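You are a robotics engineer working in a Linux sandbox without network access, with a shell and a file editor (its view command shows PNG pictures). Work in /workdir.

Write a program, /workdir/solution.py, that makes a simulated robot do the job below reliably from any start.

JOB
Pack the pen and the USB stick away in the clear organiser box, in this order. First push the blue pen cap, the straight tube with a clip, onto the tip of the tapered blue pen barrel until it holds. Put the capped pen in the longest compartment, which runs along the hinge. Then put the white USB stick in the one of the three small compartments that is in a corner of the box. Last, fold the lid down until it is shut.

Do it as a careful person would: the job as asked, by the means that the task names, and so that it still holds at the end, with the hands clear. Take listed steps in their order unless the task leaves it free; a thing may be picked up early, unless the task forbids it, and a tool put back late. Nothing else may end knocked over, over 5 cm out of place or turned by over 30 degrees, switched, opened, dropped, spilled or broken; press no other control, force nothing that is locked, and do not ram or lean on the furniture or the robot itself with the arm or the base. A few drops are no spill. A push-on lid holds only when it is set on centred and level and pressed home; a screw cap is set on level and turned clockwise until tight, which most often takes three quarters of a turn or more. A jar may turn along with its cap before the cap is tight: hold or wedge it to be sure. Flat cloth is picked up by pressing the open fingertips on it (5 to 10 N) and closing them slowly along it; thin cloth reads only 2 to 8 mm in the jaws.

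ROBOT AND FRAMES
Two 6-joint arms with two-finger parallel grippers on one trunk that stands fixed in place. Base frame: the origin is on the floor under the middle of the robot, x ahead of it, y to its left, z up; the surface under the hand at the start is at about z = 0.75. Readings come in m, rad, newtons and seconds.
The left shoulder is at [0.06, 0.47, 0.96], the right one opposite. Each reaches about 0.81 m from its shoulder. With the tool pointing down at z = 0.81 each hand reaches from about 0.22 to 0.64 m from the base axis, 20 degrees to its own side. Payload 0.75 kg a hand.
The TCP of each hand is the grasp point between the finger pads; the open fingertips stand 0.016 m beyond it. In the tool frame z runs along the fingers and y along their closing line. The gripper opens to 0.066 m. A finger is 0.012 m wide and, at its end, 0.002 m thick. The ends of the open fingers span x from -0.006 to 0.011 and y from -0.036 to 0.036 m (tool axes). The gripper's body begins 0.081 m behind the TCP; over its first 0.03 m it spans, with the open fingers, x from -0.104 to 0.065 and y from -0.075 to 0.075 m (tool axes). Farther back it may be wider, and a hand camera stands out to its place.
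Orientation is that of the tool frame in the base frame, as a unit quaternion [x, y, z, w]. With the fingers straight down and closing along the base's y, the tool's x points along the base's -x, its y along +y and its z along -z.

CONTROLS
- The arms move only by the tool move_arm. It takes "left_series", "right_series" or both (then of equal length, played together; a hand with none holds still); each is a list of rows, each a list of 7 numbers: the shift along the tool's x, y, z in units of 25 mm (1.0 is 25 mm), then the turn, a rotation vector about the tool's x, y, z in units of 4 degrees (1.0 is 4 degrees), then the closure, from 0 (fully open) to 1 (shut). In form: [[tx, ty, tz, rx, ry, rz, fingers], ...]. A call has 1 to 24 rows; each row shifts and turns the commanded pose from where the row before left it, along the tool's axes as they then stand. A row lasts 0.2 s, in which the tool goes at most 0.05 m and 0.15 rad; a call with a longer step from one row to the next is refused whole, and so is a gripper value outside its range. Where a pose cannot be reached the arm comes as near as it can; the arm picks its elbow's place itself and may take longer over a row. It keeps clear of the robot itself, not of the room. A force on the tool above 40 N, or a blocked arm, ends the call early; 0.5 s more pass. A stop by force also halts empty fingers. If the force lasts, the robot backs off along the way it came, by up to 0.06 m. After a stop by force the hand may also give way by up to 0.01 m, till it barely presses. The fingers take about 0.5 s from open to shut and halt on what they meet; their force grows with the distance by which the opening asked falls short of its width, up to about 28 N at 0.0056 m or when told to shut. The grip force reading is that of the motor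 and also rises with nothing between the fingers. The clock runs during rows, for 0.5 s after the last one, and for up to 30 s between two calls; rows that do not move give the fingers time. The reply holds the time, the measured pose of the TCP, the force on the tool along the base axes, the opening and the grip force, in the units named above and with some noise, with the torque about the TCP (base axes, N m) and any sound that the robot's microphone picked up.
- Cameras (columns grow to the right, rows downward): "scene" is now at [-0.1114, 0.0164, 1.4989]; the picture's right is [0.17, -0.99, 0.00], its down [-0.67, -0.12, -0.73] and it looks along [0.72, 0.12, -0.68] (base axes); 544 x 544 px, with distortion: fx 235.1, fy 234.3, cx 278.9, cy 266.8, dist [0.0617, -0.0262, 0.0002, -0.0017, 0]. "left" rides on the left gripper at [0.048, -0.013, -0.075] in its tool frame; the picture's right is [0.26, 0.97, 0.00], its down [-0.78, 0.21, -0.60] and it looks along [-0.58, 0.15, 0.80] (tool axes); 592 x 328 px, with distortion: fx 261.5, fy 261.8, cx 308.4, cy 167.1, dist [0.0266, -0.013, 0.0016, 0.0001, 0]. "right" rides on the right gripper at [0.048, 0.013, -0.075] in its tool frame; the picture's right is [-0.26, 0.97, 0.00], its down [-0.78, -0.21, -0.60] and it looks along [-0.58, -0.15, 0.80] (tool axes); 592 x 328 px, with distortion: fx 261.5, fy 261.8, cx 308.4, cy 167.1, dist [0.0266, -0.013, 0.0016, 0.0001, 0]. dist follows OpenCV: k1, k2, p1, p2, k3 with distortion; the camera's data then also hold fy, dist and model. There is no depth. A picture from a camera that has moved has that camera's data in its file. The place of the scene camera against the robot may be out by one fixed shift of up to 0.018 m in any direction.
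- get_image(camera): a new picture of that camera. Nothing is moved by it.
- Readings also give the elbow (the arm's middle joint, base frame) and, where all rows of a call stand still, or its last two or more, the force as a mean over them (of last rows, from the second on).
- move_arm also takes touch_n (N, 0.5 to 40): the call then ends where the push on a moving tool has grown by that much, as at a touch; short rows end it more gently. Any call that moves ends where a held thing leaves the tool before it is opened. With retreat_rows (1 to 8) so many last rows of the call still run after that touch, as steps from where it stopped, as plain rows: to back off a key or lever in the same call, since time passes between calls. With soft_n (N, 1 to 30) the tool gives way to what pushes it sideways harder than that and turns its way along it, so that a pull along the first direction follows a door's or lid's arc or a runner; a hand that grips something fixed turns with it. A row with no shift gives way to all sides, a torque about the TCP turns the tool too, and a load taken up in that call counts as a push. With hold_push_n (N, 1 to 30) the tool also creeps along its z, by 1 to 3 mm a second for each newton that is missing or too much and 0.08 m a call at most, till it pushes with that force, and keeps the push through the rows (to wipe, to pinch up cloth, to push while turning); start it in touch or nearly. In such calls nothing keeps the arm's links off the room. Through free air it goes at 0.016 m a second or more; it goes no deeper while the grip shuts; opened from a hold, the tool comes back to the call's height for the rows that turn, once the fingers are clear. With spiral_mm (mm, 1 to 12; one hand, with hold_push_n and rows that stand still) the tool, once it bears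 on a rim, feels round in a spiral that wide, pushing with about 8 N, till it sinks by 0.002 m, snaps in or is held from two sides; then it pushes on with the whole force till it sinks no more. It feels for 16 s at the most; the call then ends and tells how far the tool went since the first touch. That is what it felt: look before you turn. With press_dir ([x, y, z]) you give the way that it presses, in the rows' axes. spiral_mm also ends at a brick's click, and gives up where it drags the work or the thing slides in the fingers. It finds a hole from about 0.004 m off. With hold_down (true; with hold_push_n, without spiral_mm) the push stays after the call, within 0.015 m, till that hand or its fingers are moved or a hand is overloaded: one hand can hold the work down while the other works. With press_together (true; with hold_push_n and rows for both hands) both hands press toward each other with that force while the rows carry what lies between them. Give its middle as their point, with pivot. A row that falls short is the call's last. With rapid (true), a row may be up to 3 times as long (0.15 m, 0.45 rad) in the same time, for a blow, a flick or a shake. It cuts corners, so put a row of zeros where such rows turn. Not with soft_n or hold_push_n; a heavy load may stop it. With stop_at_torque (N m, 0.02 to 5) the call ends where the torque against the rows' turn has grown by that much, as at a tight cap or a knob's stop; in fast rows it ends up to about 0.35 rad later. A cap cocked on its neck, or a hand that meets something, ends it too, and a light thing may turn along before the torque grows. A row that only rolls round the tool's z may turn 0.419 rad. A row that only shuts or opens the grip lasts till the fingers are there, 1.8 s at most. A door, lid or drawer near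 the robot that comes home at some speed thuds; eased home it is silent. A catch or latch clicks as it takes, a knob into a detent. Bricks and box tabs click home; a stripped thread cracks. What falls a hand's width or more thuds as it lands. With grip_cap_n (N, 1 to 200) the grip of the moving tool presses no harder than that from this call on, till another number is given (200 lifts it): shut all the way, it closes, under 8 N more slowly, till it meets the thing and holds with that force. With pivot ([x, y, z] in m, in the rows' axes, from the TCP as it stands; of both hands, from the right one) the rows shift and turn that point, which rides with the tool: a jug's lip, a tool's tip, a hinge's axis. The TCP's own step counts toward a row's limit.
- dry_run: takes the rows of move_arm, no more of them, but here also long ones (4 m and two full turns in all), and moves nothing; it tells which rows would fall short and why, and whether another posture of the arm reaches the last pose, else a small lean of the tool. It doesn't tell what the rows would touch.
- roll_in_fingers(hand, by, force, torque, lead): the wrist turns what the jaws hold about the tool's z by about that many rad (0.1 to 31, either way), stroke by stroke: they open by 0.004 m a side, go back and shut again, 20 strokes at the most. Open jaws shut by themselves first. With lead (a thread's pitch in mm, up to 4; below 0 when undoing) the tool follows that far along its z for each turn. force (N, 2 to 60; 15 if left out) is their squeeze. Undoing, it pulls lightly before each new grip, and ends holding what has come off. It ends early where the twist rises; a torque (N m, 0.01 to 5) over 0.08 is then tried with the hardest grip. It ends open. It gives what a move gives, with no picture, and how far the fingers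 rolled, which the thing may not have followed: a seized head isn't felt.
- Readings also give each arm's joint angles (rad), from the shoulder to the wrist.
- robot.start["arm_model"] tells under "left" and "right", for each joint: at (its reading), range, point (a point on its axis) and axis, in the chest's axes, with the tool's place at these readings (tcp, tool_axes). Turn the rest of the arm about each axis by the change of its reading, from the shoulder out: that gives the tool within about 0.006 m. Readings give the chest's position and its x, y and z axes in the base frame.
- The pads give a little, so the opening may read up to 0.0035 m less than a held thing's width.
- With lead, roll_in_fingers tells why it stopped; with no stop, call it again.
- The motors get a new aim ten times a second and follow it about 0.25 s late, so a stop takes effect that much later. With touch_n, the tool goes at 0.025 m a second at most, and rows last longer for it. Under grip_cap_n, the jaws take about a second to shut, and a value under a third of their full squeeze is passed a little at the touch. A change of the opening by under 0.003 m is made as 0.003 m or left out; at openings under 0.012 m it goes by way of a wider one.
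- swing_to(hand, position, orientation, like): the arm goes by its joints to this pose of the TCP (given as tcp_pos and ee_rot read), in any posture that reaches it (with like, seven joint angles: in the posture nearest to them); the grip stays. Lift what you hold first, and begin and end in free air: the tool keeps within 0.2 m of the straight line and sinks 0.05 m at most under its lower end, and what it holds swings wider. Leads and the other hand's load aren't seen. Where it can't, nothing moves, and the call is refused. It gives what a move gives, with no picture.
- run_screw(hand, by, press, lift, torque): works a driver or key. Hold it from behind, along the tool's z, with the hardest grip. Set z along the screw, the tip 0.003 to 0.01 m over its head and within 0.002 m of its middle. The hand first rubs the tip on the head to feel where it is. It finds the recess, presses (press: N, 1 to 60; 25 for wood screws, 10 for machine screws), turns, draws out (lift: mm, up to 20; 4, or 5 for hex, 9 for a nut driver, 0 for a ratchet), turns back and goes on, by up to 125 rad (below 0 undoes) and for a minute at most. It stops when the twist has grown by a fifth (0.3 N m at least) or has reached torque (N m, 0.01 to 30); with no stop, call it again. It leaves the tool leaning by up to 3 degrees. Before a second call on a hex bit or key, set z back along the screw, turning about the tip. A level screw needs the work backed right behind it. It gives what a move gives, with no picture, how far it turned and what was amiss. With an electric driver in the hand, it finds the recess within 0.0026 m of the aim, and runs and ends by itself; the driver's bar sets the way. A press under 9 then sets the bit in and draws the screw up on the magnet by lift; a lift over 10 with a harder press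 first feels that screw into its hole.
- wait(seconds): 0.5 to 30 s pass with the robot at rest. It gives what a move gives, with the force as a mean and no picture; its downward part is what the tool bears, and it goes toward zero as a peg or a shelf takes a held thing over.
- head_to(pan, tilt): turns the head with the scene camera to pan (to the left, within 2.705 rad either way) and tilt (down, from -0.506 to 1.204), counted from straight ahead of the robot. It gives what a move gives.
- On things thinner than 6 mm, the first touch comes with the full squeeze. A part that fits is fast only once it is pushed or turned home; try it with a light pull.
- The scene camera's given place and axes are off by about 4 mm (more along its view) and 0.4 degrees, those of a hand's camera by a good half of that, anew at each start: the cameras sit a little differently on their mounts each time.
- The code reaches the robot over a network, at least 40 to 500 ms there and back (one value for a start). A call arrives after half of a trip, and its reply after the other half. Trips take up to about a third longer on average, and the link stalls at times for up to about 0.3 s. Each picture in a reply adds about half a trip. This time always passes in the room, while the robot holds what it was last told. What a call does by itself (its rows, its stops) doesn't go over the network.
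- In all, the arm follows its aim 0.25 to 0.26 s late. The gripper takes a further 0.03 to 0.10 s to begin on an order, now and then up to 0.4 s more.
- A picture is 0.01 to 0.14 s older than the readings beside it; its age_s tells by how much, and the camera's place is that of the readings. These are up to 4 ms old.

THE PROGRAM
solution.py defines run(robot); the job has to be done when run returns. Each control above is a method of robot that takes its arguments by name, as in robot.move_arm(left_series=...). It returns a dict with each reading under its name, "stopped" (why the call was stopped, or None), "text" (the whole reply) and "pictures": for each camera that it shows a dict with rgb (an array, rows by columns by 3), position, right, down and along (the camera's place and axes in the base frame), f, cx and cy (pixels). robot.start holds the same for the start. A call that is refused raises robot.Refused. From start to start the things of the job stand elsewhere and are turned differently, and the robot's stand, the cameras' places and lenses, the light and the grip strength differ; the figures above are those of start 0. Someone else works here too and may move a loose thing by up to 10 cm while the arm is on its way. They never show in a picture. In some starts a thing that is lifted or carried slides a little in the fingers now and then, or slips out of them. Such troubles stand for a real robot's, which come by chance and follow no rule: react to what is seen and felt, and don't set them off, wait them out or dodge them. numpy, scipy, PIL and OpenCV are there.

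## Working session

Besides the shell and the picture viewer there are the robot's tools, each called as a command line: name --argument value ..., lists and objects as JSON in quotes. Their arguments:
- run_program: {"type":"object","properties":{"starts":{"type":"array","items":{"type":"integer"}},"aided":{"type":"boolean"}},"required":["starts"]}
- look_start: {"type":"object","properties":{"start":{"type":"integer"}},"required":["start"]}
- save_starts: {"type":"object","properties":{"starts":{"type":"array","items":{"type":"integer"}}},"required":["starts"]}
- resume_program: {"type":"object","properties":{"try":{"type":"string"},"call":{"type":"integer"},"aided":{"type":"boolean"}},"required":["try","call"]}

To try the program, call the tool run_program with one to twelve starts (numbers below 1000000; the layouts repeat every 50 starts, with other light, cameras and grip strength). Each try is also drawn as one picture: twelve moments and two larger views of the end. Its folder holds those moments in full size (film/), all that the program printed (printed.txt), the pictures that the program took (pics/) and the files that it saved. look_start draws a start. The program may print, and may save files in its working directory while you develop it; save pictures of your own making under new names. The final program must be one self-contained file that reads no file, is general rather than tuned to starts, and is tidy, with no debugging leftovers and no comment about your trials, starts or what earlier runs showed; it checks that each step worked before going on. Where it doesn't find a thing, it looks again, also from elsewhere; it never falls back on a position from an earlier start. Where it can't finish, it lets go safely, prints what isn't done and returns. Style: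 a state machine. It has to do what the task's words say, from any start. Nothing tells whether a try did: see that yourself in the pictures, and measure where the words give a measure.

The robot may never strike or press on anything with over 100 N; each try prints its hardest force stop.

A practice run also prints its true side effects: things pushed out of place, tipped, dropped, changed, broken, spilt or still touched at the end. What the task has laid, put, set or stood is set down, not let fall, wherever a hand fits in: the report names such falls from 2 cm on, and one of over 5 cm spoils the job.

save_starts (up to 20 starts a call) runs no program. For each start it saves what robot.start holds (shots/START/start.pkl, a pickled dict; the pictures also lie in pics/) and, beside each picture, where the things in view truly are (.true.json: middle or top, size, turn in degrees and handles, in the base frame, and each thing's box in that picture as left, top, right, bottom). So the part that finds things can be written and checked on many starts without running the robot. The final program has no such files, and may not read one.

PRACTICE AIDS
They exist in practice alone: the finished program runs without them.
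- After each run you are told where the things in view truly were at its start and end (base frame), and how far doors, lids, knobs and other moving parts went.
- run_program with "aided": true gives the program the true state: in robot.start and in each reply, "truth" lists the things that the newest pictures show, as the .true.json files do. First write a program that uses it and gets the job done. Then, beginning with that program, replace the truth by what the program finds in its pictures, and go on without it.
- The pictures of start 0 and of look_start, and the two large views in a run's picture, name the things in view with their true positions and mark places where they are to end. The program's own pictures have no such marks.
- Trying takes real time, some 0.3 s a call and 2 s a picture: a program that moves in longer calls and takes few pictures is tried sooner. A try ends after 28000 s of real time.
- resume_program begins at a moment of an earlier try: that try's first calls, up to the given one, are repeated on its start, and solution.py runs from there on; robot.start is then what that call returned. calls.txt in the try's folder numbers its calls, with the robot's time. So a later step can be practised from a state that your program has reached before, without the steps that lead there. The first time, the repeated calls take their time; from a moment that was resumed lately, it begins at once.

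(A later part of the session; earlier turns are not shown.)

```bash
cd /workdir; cat src/f_job.py
```

```text
# ---------------------------------------------------------------- the job

class State(enum.Enum):
    SURVEY = "measure the box"
    TAKE_CAP = "pick up the cap"
    TAKE_BARREL = "pick up the barrel"
    JOIN = "push the cap onto the barrel"
    TAKE_PEN = "pick up the capped pen"
    STOW_PEN = "put the pen in the long compartment"
    TAKE_STICK = "pick up the USB stick"
    STOW_STICK = "put the USB stick in the corner compartment"
    RAISE_LID = "raise the lid, which has fallen back"
    FOLD_LID = "fold the lid down"
    TRY_LID = "make sure that the lid is shut"
    DONE = "finish"


# Heading, roll and pitch of the left hand for its pictures of the box; the right hand mirrors them.
SURVEY_TURNS = [(225, 30, 40), (180, 30, -10), (135, 0, -10), (90, 0, -10), (45, -30, 40)]
# Where a hand's camera looks for what the scene camera can't see: behind the stand, and in and beside the box.
BLIND_SPOTS = [(0.2, 0.0, TABLE), (0.2, 0.2, TABLE), (0.2, -0.2, TABLE)]
BLIND_SPOTS_AT_BOX = [(0, -0.1, 0), (0, 0.1, 0), (0, -0.25, 0), (0, 0.25, 0)]
ATTEMPTS = 8


class Job:
    """The state machine. Each state does one step and checks it; what is known then picks the next."""

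    def __init__(self, robot):
        self.rig = Rig(robot)
        self.left, self.right = self.arms = self.rig.arms
        self.room = None
        self.sighting = None  # the box's place as the scene camera alone last showed it
        self.state, self.done = State.SURVEY, set()
        self.setbacks = dict.fromkeys(State, 0)
        self.steps = {
            State.SURVEY: self.survey,
            State.TAKE_CAP: lambda: self.take(CAP, [self.left], [0]),
            State.TAKE_BARREL: lambda: self.take(BARREL, [self.right], [0]),
            State.JOIN: self.join,
            State.TAKE_PEN: lambda: self.take(PEN, self.arms, [0, 180], LONG_COMPARTMENT),
            State.STOW_PEN: lambda: self.stow(PEN, LONG_COMPARTMENT),
            State.TAKE_STICK: lambda: self.take(STICK, self.arms, [0, 180], CORNER_COMPARTMENT),
            State.STOW_STICK: lambda: self.stow(STICK, CORNER_COMPARTMENT),
            State.RAISE_LID: self.raise_lid,
            State.FOLD_LID: self.fold_lid,
            State.TRY_LID: self.try_lid,
        }

    def next_state(self):
        if State.SURVEY not in self.done:
            return State.SURVEY
        if State.JOIN not in self.done:
            if self.left.held is not CAP:
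                return State.TAKE_CAP
            return State.JOIN if self.right.held is BARREL else State.TAKE_BARREL
        if State.STOW_PEN not in self.done:
            return State.STOW_PEN if self.holder(PEN) else State.TAKE_PEN
        if State.STOW_STICK not in self.done:
            return State.STOW_STICK if self.holder(STICK) else State.TAKE_STICK
        if self.room.lid == FALLEN:
            return State.RAISE_LID
        return next((state for state in (State.FOLD_LID, State.TRY_LID) if state not in self.done), State.DONE)

    def run(self):
        while self.state is not State.DONE:
            print(f"Next: {self.state.value}.")
            try:
                self.steps[self.state]()
                self.done.add(self.state)
            except (Setback, ValueError) as setback:  # a fit raises ValueError on a picture that shows too little
                print(f"Setback: {setback}.")
                self.setbacks[self.state] += 1
                self.recover()
                if self.setbacks[self.state] >= ATTEMPTS:
                    return self.give_up()
            self.state = self.next_state()
        print("Done: the capped pen and the USB stick are in their compartments and the lid is shut.")

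    # ------------------------------------------------------------ moving about

    def holder(self, piece):
        return next((arm for arm in self.arms if arm.held is piece), None)

    def other(self, arm):
        return self.right if arm is self.left else self.left

    def go(self, arm, pose):
        end = arm.joints_for(pose)
        if end is None:
            raise Setback(f"the {arm.name} arm can't reach {pose[:3, 3].round(3)}")
        path, is_clear = route(self.room, arm, end)
        if not is_clear:
            raise Setback(f"the {arm.name} hand has no clear way to {pose[:3, 3].round(3)}")
        self.rig.travel({arm: path})

    def stand_aside(self, arm):
        """Out of the other hand's way and out of the scene camera's view; low, with a piece in hand."""
        end = parked(arm)
        if arm.held:
            options = [(abs(turned) + 500 * abs(y - 0.3), [hand_pose((0.25, y * arm.side, TABLE + 0.055),
                                                                       bearing(arm.pose[:3, 0]) + turned)])
                       for y in (0.3, 0.26) for turned in (0, 30, -30)]
            poses = first_feasible(self.room, arm, options, arm.points, 0.01)
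            end = end if poses is None else arm.joints_for(poses[0])
        if np.abs(end - arm.q).max() > 0.08:
            self.rig.travel({arm: route(self.room, arm, end)[0]})

    def draw_back(self, arm):
        """Back along the fingers till the hand is free; beside the box it veers off, as the rim juts out."""
        local = carry(np.linalg.inv(self.room.box), arm.pose[:3, 3])[:2]
        outside = local - np.clip(local, -BOX_HALF, BOX_HALF)
        veers = outside.any() and self.room.clearance(carry(arm.pose, arm.points)) < 0.01
        away = self.room.box[:3, :2] @ unit(outside) if veers else np.zeros(3)
        for distance in np.arange(0.03, 0.11, 0.02):
            pose = shifted(backed(arm.pose, distance), 0.4 * distance * away)
            if self.room.clearance(carry(pose, arm.points)) > 0.012:
                break
        self.rig.line({arm: pose}, step=0.012)

    def recover(self):
        """After a setback: see what is still held, and free both hands."""
        self.rig.take(self.rig.robot.wait(seconds=1))
        if self.rig.heard("pop") and not self.holder(PEN):
            self.done.discard(State.JOIN)
        for arm in self.arms if self.room else ():
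            arm.still_holds()
            if np.abs(parked(arm) - arm.q).max() > 0.15:
                with contextlib.suppress(Setback):
                    self.draw_back(arm)
        for arm in self.arms if self.room else ():
            with contextlib.suppress(Setback):
                self.stand_aside(arm)
            arm.still_holds()

    def give_up(self):
        """Lay down what is held, move the hands clear, and tell what is left undone."""
        for arm in self.arms if self.room else ():
            with contextlib.suppress(Setback):
                if arm.still_holds():
                    self.put_down(arm)
                self.stand_aside(arm)
        goals = (State.JOIN, State.STOW_PEN, State.STOW_STICK, State.FOLD_LID, State.TRY_LID)
        print("Not done: " + "; ".join(state.value for state in goals if state not in self.done) + ".")

    # ------------------------------------------------------------ looking

    def survey(self):
        """Find the box, then calibrate arms and cameras on pictures of it from many sides."""
        rig, attempt = self.rig, self.setbacks[State.SURVEY]
        rig.travel({arm: np.linspace(arm.q, parked(arm), 11) for arm in self.arms})
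        rig.take(rig.robot.head_to(pan=0.35 * ((attempt + 1) % 3 - 1), tilt=0.9 - 0.05 * attempt))
        views = [rig.look()]
        place, support = find_box(views[0])
        if support < 55:
            raise Setback("the box is not to be seen")
        self.room = Room(place, UPRIGHT)
        views += self.box_views(self.left) + self.box_views(self.right)
        for spread in (9, 6, 3):
            box, supports = flat_frame(*place), []
            for view in views[1:]:
                view.pose = camera_pose(view, view.arm.error)
                supports.append(aim_at_box(view, box, spread).support(box))
            fitting = [view for view, support in zip(views[1:], supports) if support > max(60, 0.65 * max(supports))]
            place, supports = rig.calibrate(views[:1] + fitting, place)
        if min(sum(view.arm is arm for view in fitting) for arm in self.arms) < 3 or np.median(supports) < 80:
            raise Setback("the pictures of the box don't agree")
        self.room = Room(place, lid_angle(views[0], flat_frame(*place)) or UPRIGHT)
        self.sighting = refit_box(views[:1], place)[0]

    def box_views(self, arm):
        """Pictures of the box from several sides by this arm's camera."""
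        views, target = [], carry(self.room.box, (-0.01, 0.015 * (arm.side - 1), RIM))
        for heading, roll, pitch in SURVEY_TURNS:
            turned = hand_pose((0, 0, 0), heading * arm.side, roll * arm.side, pitch)
            hand = aimed(arm, turned, target, (0, 0.1, 1), 0.33)
            options = [(k, [shifted(hand, [-0.02 * k, 0.02 * k * arm.side, 0])]) for k in range(4)]
            poses = first_feasible(self.room, arm, options, arm.points, 0.05)
            if poses:
                self.go(arm, poses[0])
                views.append(self.rig.look(arm))
        self.stand_aside(arm)
        return views

    def follow_box(self):
        """Measure the box anew if the scene camera shows it moved, and return that camera's picture."""
        view = self.rig.look()
        place, support, moved = track_box(view, self.sighting)
        if moved and support >= 70:
            self.room = Room(place, self.room.lid)
            free, other = sorted(self.arms, key=lambda arm: arm.held is not None)
            self.stand_aside(other)
            self.room = Room(refit_box([view, *self.box_views(free)], place, (5, 3, 2))[0], self.room.lid)
            view = self.rig.look()
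            self.sighting = refit_box([view], self.room.place)[0]
        return view

    def check_box(self):
        _, support, moved = track_box(self.rig.look(), self.sighting)
        if moved or support < 55:
            raise Setback("the box is no longer where it was")

    def patches_near(self, view, piece, place):
        """What a hand's picture shows of the piece around the place, the likeliest patch first."""
        low, high = place - 0.15, place + 0.15
        stick = find_stick(view, low, high) if piece is STICK else None
        return [stick] if stick else sorted(find_patches(view, piece, low, high, self.room),
                                            key=lambda patch: patch.misfit(piece))

    def locate(self, piece, arms):
        """The pose of a lying piece: sought where the scene camera hints at it, then where that camera can't see."""
        for arm in self.arms:
            self.stand_aside(arm)
        hints = find_patches(self.follow_box(), piece, (0.17, -0.55), (0.66, 0.55), self.room)
        hints.sort(key=lambda p: p.misfit(piece) + 10 * min(math.dist(p.centre, arm.chain.points[1]) for arm in arms))
        places = [patch.centre for patch in hints if patch.misfit(piece) < 3.5][:4]
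        return self.search(piece, arms, [*places, *np.array(BLIND_SPOTS), *carry(self.room.box, BLIND_SPOTS_AT_BOX)])

    def search(self, piece, arms, places):
        """The pose of a lying piece, from a hand picture taken right above it. Tries the places in turn."""
        seen = []
        while places and len(seen) < 14:
            place = places.pop(0)
            if any(math.dist(place, earlier) < 0.015 for earlier in seen):
                continue
            seen.append(place)
            view = self.look_at(place, arms)
            for patch in reversed(self.patches_near(view, piece, place) if view else []):
                misfit = patch.misfit(piece)
                if math.dist(patch.centre, place) > 0.025:
                    if misfit < 1.3:
                        places.insert(0, patch.centre)
                    elif misfit < 4:
                        places.append(patch.centre)
                elif misfit < 1 and misfit <= min(patch.misfit(CAP), patch.misfit(BARREL)):
                    return lying_pose(view, piece, patch)
        raise Setback(f"the {piece.name} is not to be found")

    def look_at(self, place, arms):
        """A picture from above the place by a free hand, one of these arms' if it can be."""
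        for arm in sorted(self.arms, key=lambda arm: (arm not in arms, math.dist(place, arm.chain.points[1]))):
            pose = plan_look(self.room, arm, place)
            if pose is not None:
                if arm.held:
                    self.stand_aside(self.other(arm))
                    self.put_down(arm)
                self.stand_aside(self.other(arm))
                if arm.closure:
                    self.rig.fingers(arm, FULL_OPENING)
                self.go(arm, pose)
                return self.rig.look(arm)
        return None

    # ------------------------------------------------------------ taking and putting down

    def take(self, piece, arms, turns, compartment=None):
        """Pick the piece up; if it lies badly for these arms, move it to a better place first."""
        lying = self.locate(piece, arms)
        if compartment is not None and self.lies_in(compartment, piece, lying):
            self.done.add(State.STOW_PEN if piece is PEN else State.STOW_STICK)
            return
        plans = []
        for arm, turned in itertools.product(arms, turns):
            poses = plan_take(self.room, arm, piece, lying, [turned])
            if poses and compartment is None:
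                plans.append((0, arm, poses))
            elif poses:
                onward = plan_stow(self.room, arm, piece, np.linalg.inv(poses[-1]) @ lying, compartment, poses[-1])
                if onward:
                    plans.append((onward[0] + 20 * math.acos(min(1.0, -poses[-1][2, 2])), arm, poses))
        if plans:
            self.pick_up(*min(plans, key=lambda plan: plan[0])[1:], piece, lying)
            return
        for arm in sorted(self.arms, key=lambda arm: math.dist(lying[:3, 3], arm.chain.points[1])):
            poses = plan_take(self.room, arm, piece, lying, [0, 180])
            if poses:
                if arm.held:
                    self.stand_aside(self.other(arm))
                    self.put_down(arm)
                self.pick_up(arm, poses, piece, lying)
                self.put_down(arm)
                raise Setback(f"the {piece.name} had to be laid elsewhere first")
        raise Setback(f"the {piece.name} lies where the fingers can't get at it")

    def lies_in(self, compartment, piece, lying):
        ends = piece.core(np.linalg.inv(self.room.box) @ lying)[:, :2]
        return bool(np.all((ends > compartment[0]) & (ends < compartment[1])))

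    def pick_up(self, arm, poses, piece, lying):
        """Look once more that the piece is still there, grip it, lift it, and feel that it came along."""
        rig = self.rig
        above, near, on = poses
        self.stand_aside(self.other(arm))
        if arm.closure:
            rig.fingers(arm, FULL_OPENING)
        self.go(arm, above)
        patches = self.patches_near(rig.look(arm), piece, lying[:3, 3])
        shifts = [carry(np.linalg.inv(lying), patch.centre)[:2] - (piece.span.mean(), 0)
                  for patch in patches if abs(patch.axis @ lying[:3, 0]) > 0.98]
        if not any(np.all(np.abs(shift) < (0.007, 0.004)) for shift in shifts):
            raise Setback(f"the {piece.name} is no longer where it was")
        rig.fingers(arm, piece.width + PLAY)
        rig.line({arm: near})
        rig.line({arm: backed(on, 0.006)}, step=0.008, within=0.002)
        self.touch_down(arm, on)
        along = (np.linalg.inv(arm.pose) @ lying)[0, 3]
        rig.fingers(arm, 0)
        arm.held, arm.grip, arm.grip_in_doubt = piece, np.linalg.inv(on) @ lying, False
        arm.grip[:2, 3] = along, 0
        if not arm.still_holds():
            rig.fingers(arm, piece.width + PLAY)
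            raise Setback(f"the fingers missed the {piece.name}")
        self.draw_back(arm)
        arm.check_hold()

    def touch_down(self, arm, on):
        """Feel for the table with the fingertips; what it shows corrects the arm's height."""
        self.rig.line({arm: on}, step=0.003)
        self.rig.press({arm: on}, on[:3, 3], {arm: -5 * UP})
        height = arm.pose[2, 3] - on[2, 3]
        if height > 0.006:
            raise Setback("the fingertips came down on something")
        arm.error[8] -= height
        self.rig.line({arm: on}, within=0.0015)

    def set_down(self, arm, poses):
        """Lower the piece from the first pose to the last, let go, and come up the same way."""
        rig, piece = self.rig, arm.held
        for pose in poses:
            rig.line({arm: pose}, step=0.006)
            arm.check_hold()
            if arm.pose[2, 3] - pose[2, 3] > 0.007:
                arm.grip_in_doubt = True
                raise Setback(f"something is in the way of the {piece.name}")
        rig.line({arm: poses[-1]}, within=0.002)
        lying = arm.pose @ arm.grip
        rig.fingers(arm, arm.opening + LET_GO)
        arm.held = None
        rig.line({arm: poses[0]}, step=0.008)
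        return lying

    def put_down(self, arm):
        """Lay the piece on a free spot before the box, in reach of both arms and with its head to the other piece."""
        piece, view = arm.held, self.rig.look()
        others = [patch.centre for kind in (CAP, STICK)
                  for patch in find_patches(view, kind, (0.2, -0.3), (0.45, 0.3), self.room)]
        options = []
        for x, y, turned in itertools.product((0.24, 0.27), np.arange(-0.12, 0.17, 0.03), (0, 30, -30, 60, -60, 180)):
            lying = frame((x, y, TABLE), spin("z", (0 if piece is CAP else 180) + turned))
            hand = lowered(lying @ np.linalg.inv(arm.grip), arm.points, TABLE + 0.002)
            crowded = sum(max(0.0, 0.09 - math.dist(other, lying[:3, 3])) for other in others)
            options.append((abs(y - (0.12 if piece is CAP else -0.03)) + 10 * crowded + abs(turned) / 300,
                            [backed(hand, 0.05), hand]))
        poses = first_feasible(self.room, arm, options, hand_points(piece.width + LET_GO, piece, arm.grip), 0.008)
        if poses is None:
            raise Setback(f"there is no place to lay the {piece.name}")
        self.go(arm, poses[0])
        self.set_down(arm, poses)

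    def stow(self, piece, compartment):
        """Lay the held piece in the compartment, and look that it is there."""
        arm = self.holder(piece)
        self.stand_aside(self.other(arm))
        self.follow_box()
        plan = plan_stow(self.room, arm, piece, arm.grip, compartment, arm.pose)
        if plan is None or arm.grip_in_doubt:
            self.put_down(arm)
            raise Setback(f"the {piece.name} was laid down to be taken anew")
        self.go(arm, plan[1][0])
        arm.check_hold()
        self.check_box()
        place = self.set_down(arm, plan[1])[:3, 3]
        around = [place + shift for shift in 0.02 * np.array([[0, 0, 0], [-1, 0, 0], [0, -1, 0], [0, 1, 0]])]
        if not self.lies_in(compartment, piece, self.search(piece, [arm], around)):
            raise Setback(f"the {piece.name} is not in its compartment")

    # ------------------------------------------------------------ capping the pen

    def join(self):
        """Hold the pieces side by side to measure them, slide them together and press till the cap snaps."""
        left, right = self.arms
        if self.setbacks[State.JOIN] % 3 == 2:
            for arm in self.arms:
                self.put_down(arm)
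                self.stand_aside(arm)
            raise Setback("cap and barrel were laid down to be taken anew")
        capping = Capping(self.rig, self.room)
        self.go(right, capping.barrel_hand(capping.cap_hand(), 0.0, 0.06))
        self.go(left, capping.cap_hand())
        capping.measure()
        try:
            capping.enter()
            capping.press_home()
        except Setback:
            with contextlib.suppress(Setback):
                capping.withdraw()
            raise
        self.done.add(State.JOIN)
        self.hand_over()

    def hand_over(self):
        """Leave the capped pen to the hand that can best lay it in the box."""
        grips = {self.left: self.left.grip @ np.linalg.inv(CAP_IN_PEN),
                 self.right: self.right.grip @ np.linalg.inv(BARREL_IN_PEN)}
        plans = {arm: plan_stow(self.room, arm, PEN, grips[arm], LONG_COMPARTMENT, arm.pose) for arm in self.arms}
        keeper = min(self.arms, key=lambda arm: plans[arm][0] if plans[arm] else math.inf)
        giver = self.other(keeper)
        self.rig.fingers(giver, 0.035)
        keeper.held, keeper.grip, giver.held = PEN, grips[keeper], None
        self.rig.line({giver: backed(giver.pose, 0.06)}, step=0.012)
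        keeper.check_hold()

    # ------------------------------------------------------------ the lid

    def see_lid(self, view):
        """Whether the lid shows as open; its angle is noted."""
        angle = lid_angle(view, self.room.box)
        self.room = Room(self.room.place, angle or self.room.lid)
        return angle is not None

    def reach_for_lid(self, plan, opening):
        """Bring the nearest hand for which there is a plan to its first pose."""
        edge = carry(lid_frame(self.room.box, self.room.lid), (0, 0, LID_LENGTH))
        for arm in sorted(self.arms, key=lambda arm: math.dist(edge, arm.chain.points[1])):
            poses = plan(self.room, arm)
            if poses:
                self.stand_aside(self.other(arm))
                self.rig.fingers(arm, opening)
                self.go(arm, poses[0])
                return arm, poses
        raise Setback("the lid is out of reach")

    def raise_lid(self):
        """Lift the lid by its side edge till it stands again."""
        rig = self.rig
        self.follow_box()
        arm, poses = self.reach_for_lid(plan_raise, FULL_OPENING)
        self.check_box()
        rig.line({arm: poses[1]}, step=0.008)
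        rig.play({arm: arm.path_through(poses[2:-3], arm.q)})
        for pose, step in zip(poses[-3:], (0.001, 0.003, 0.01)):
            rig.line({arm: pose}, step)
        self.room = Room(self.room.place, RAISED)
        self.stand_aside(arm)
        self.see_lid(self.follow_box())
        if self.room.lid == FALLEN:
            raise Setback("the lid still lies behind the box")

    def fold_lid(self):
        """Take the lid's edge loosely between the fingers, lead it down, and slip the lower finger out."""
        rig = self.rig
        for arm in self.arms:
            self.stand_aside(arm)
        if not self.see_lid(self.follow_box()) and not self.setbacks[State.TRY_LID]:
            return  # it seems to be down already; the next state feels whether it is
        if self.room.lid == FALLEN:
            raise Setback("the lid has fallen back")
        arm, poses = self.reach_for_lid(plan_fold, STRADDLE)
        self.check_box()
        rig.line({arm: poses[1]}, step=0.01)
        rig.play({arm: arm.path_through(poses[2:-4], arm.q)})
        rig.line({arm: poses[-2]}, step=0.004, within=0.002)
        rig.line({arm: poses[-1]}, step=0.003)
        rig.line({arm: shifted(arm.pose, 0.07 * UP)})
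        self.stand_aside(arm)

    def try_lid(self):
        """See that the lid no longer shows as open, and feel with the fingertips that it lies on the box."""
        if self.see_lid(self.rig.look()):
            self.done.discard(State.FOLD_LID)
            raise Setback("the lid is still open")
        arm, (above, on) = self.reach_for_lid(plan_press, 0.004)
        self.rig.line({arm: backed(on, 0.008)}, step=0.01)
        self.rig.line({arm: backed(on, -0.01)}, step=0.003)
        height = arm.pose[2, 3] - on[2, 3]
        self.rig.line({arm: above}, step=0.01)
        self.stand_aside(arm)
        if height < -0.005:
            self.done.discard(State.FOLD_LID)
        if abs(height) > 0.005:
            raise Setback("the lid is not shut")


def run(robot):
    Job(robot).run()
```

run_program --starts '[0]' --aided true

```text
start 0: the program ran to its end; ended at 32 s after 260 calls; force stops 0; side effects: none; picture: runs/043_start0/film.png
truly, at the start (base frame, m): pen barrel middle [0.29, 0.0, 0.756], turned -90.0 degrees; organiser's long back compartment top [0.504, 0.018, 0.752], turned -90.0 degrees; wide USB stick middle [0.364, -0.149, 0.755], turned -48.0 degrees; organiser's right small compartment top [0.411, -0.056, 0.752], turned -90.0 degrees; organiser lid middle [0.564, 0.07, 0.904], turned to 86.0 degrees (shut 0.0, open 191.0); organiser latch middle [0.543, 0.07, 1.01], turned to 26.0 degrees (shut 0.0, open 80.0); pen cap middle [0.259, 0.15, 0.758], turned -90.0 degrees; organiser box middle [0.457, 0.07, 0.777], turned -90.0 degrees
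truly, at the end (base frame, m): pen barrel middle [0.29, 0.0, 0.756], turned -90.0 degrees; organiser's long back compartment top [0.504, 0.018, 0.752], turned -90.0 degrees; wide USB stick middle [0.364, -0.149, 0.755], turned -48.0 degrees; organiser's right small compartment top [0.411, -0.056, 0.752], turned -90.0 degrees; organiser lid middle [0.564, 0.07, 0.904], turned to 86.0 degrees (shut 0.0, open 191.0); organiser latch middle [0.543, 0.07, 1.01], turned to 26.0 degrees (shut 0.0, open 80.0); pen cap middle [0.259, 0.15, 0.758], turned -90.0 degrees; organiser box middle [0.457, 0.07, 0.777], turned -90.0 degrees
truly, parts that move: organiser lid turns from 0 (shut) to 191 (open) degrees: 86 at the start, 86 to 86 on the way, 86 at the end; organiser latch turns from 0 (shut) to 80 (open) degrees: 26 at the start, 26 to 26 on the way, 26 at the end
left hand would fall short: row 15, 16, 17, 18, 19, 20, 21, 22, 23 (row 15: the arm would meet the robot's body; short by 0.004 m and 0.0 rad; no clear posture reaches the last pose from here; it does with the tool turned by [-0.209, 0.14, -0.07] rad about the base axes)
every row is in reach
left hand would fall short: row 11, 12, 13, 14, 15, 16, 17, 18, 19, 20, 21, 22, 23 (row 11: the arm would meet the robot's body; short by 0.005 m and 0.0 rad; no clear posture reaches the last pose from here; it does with the tool turned by [-0.419, 0.297, -0.07] rad about the base axes)
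every row is in reach
```

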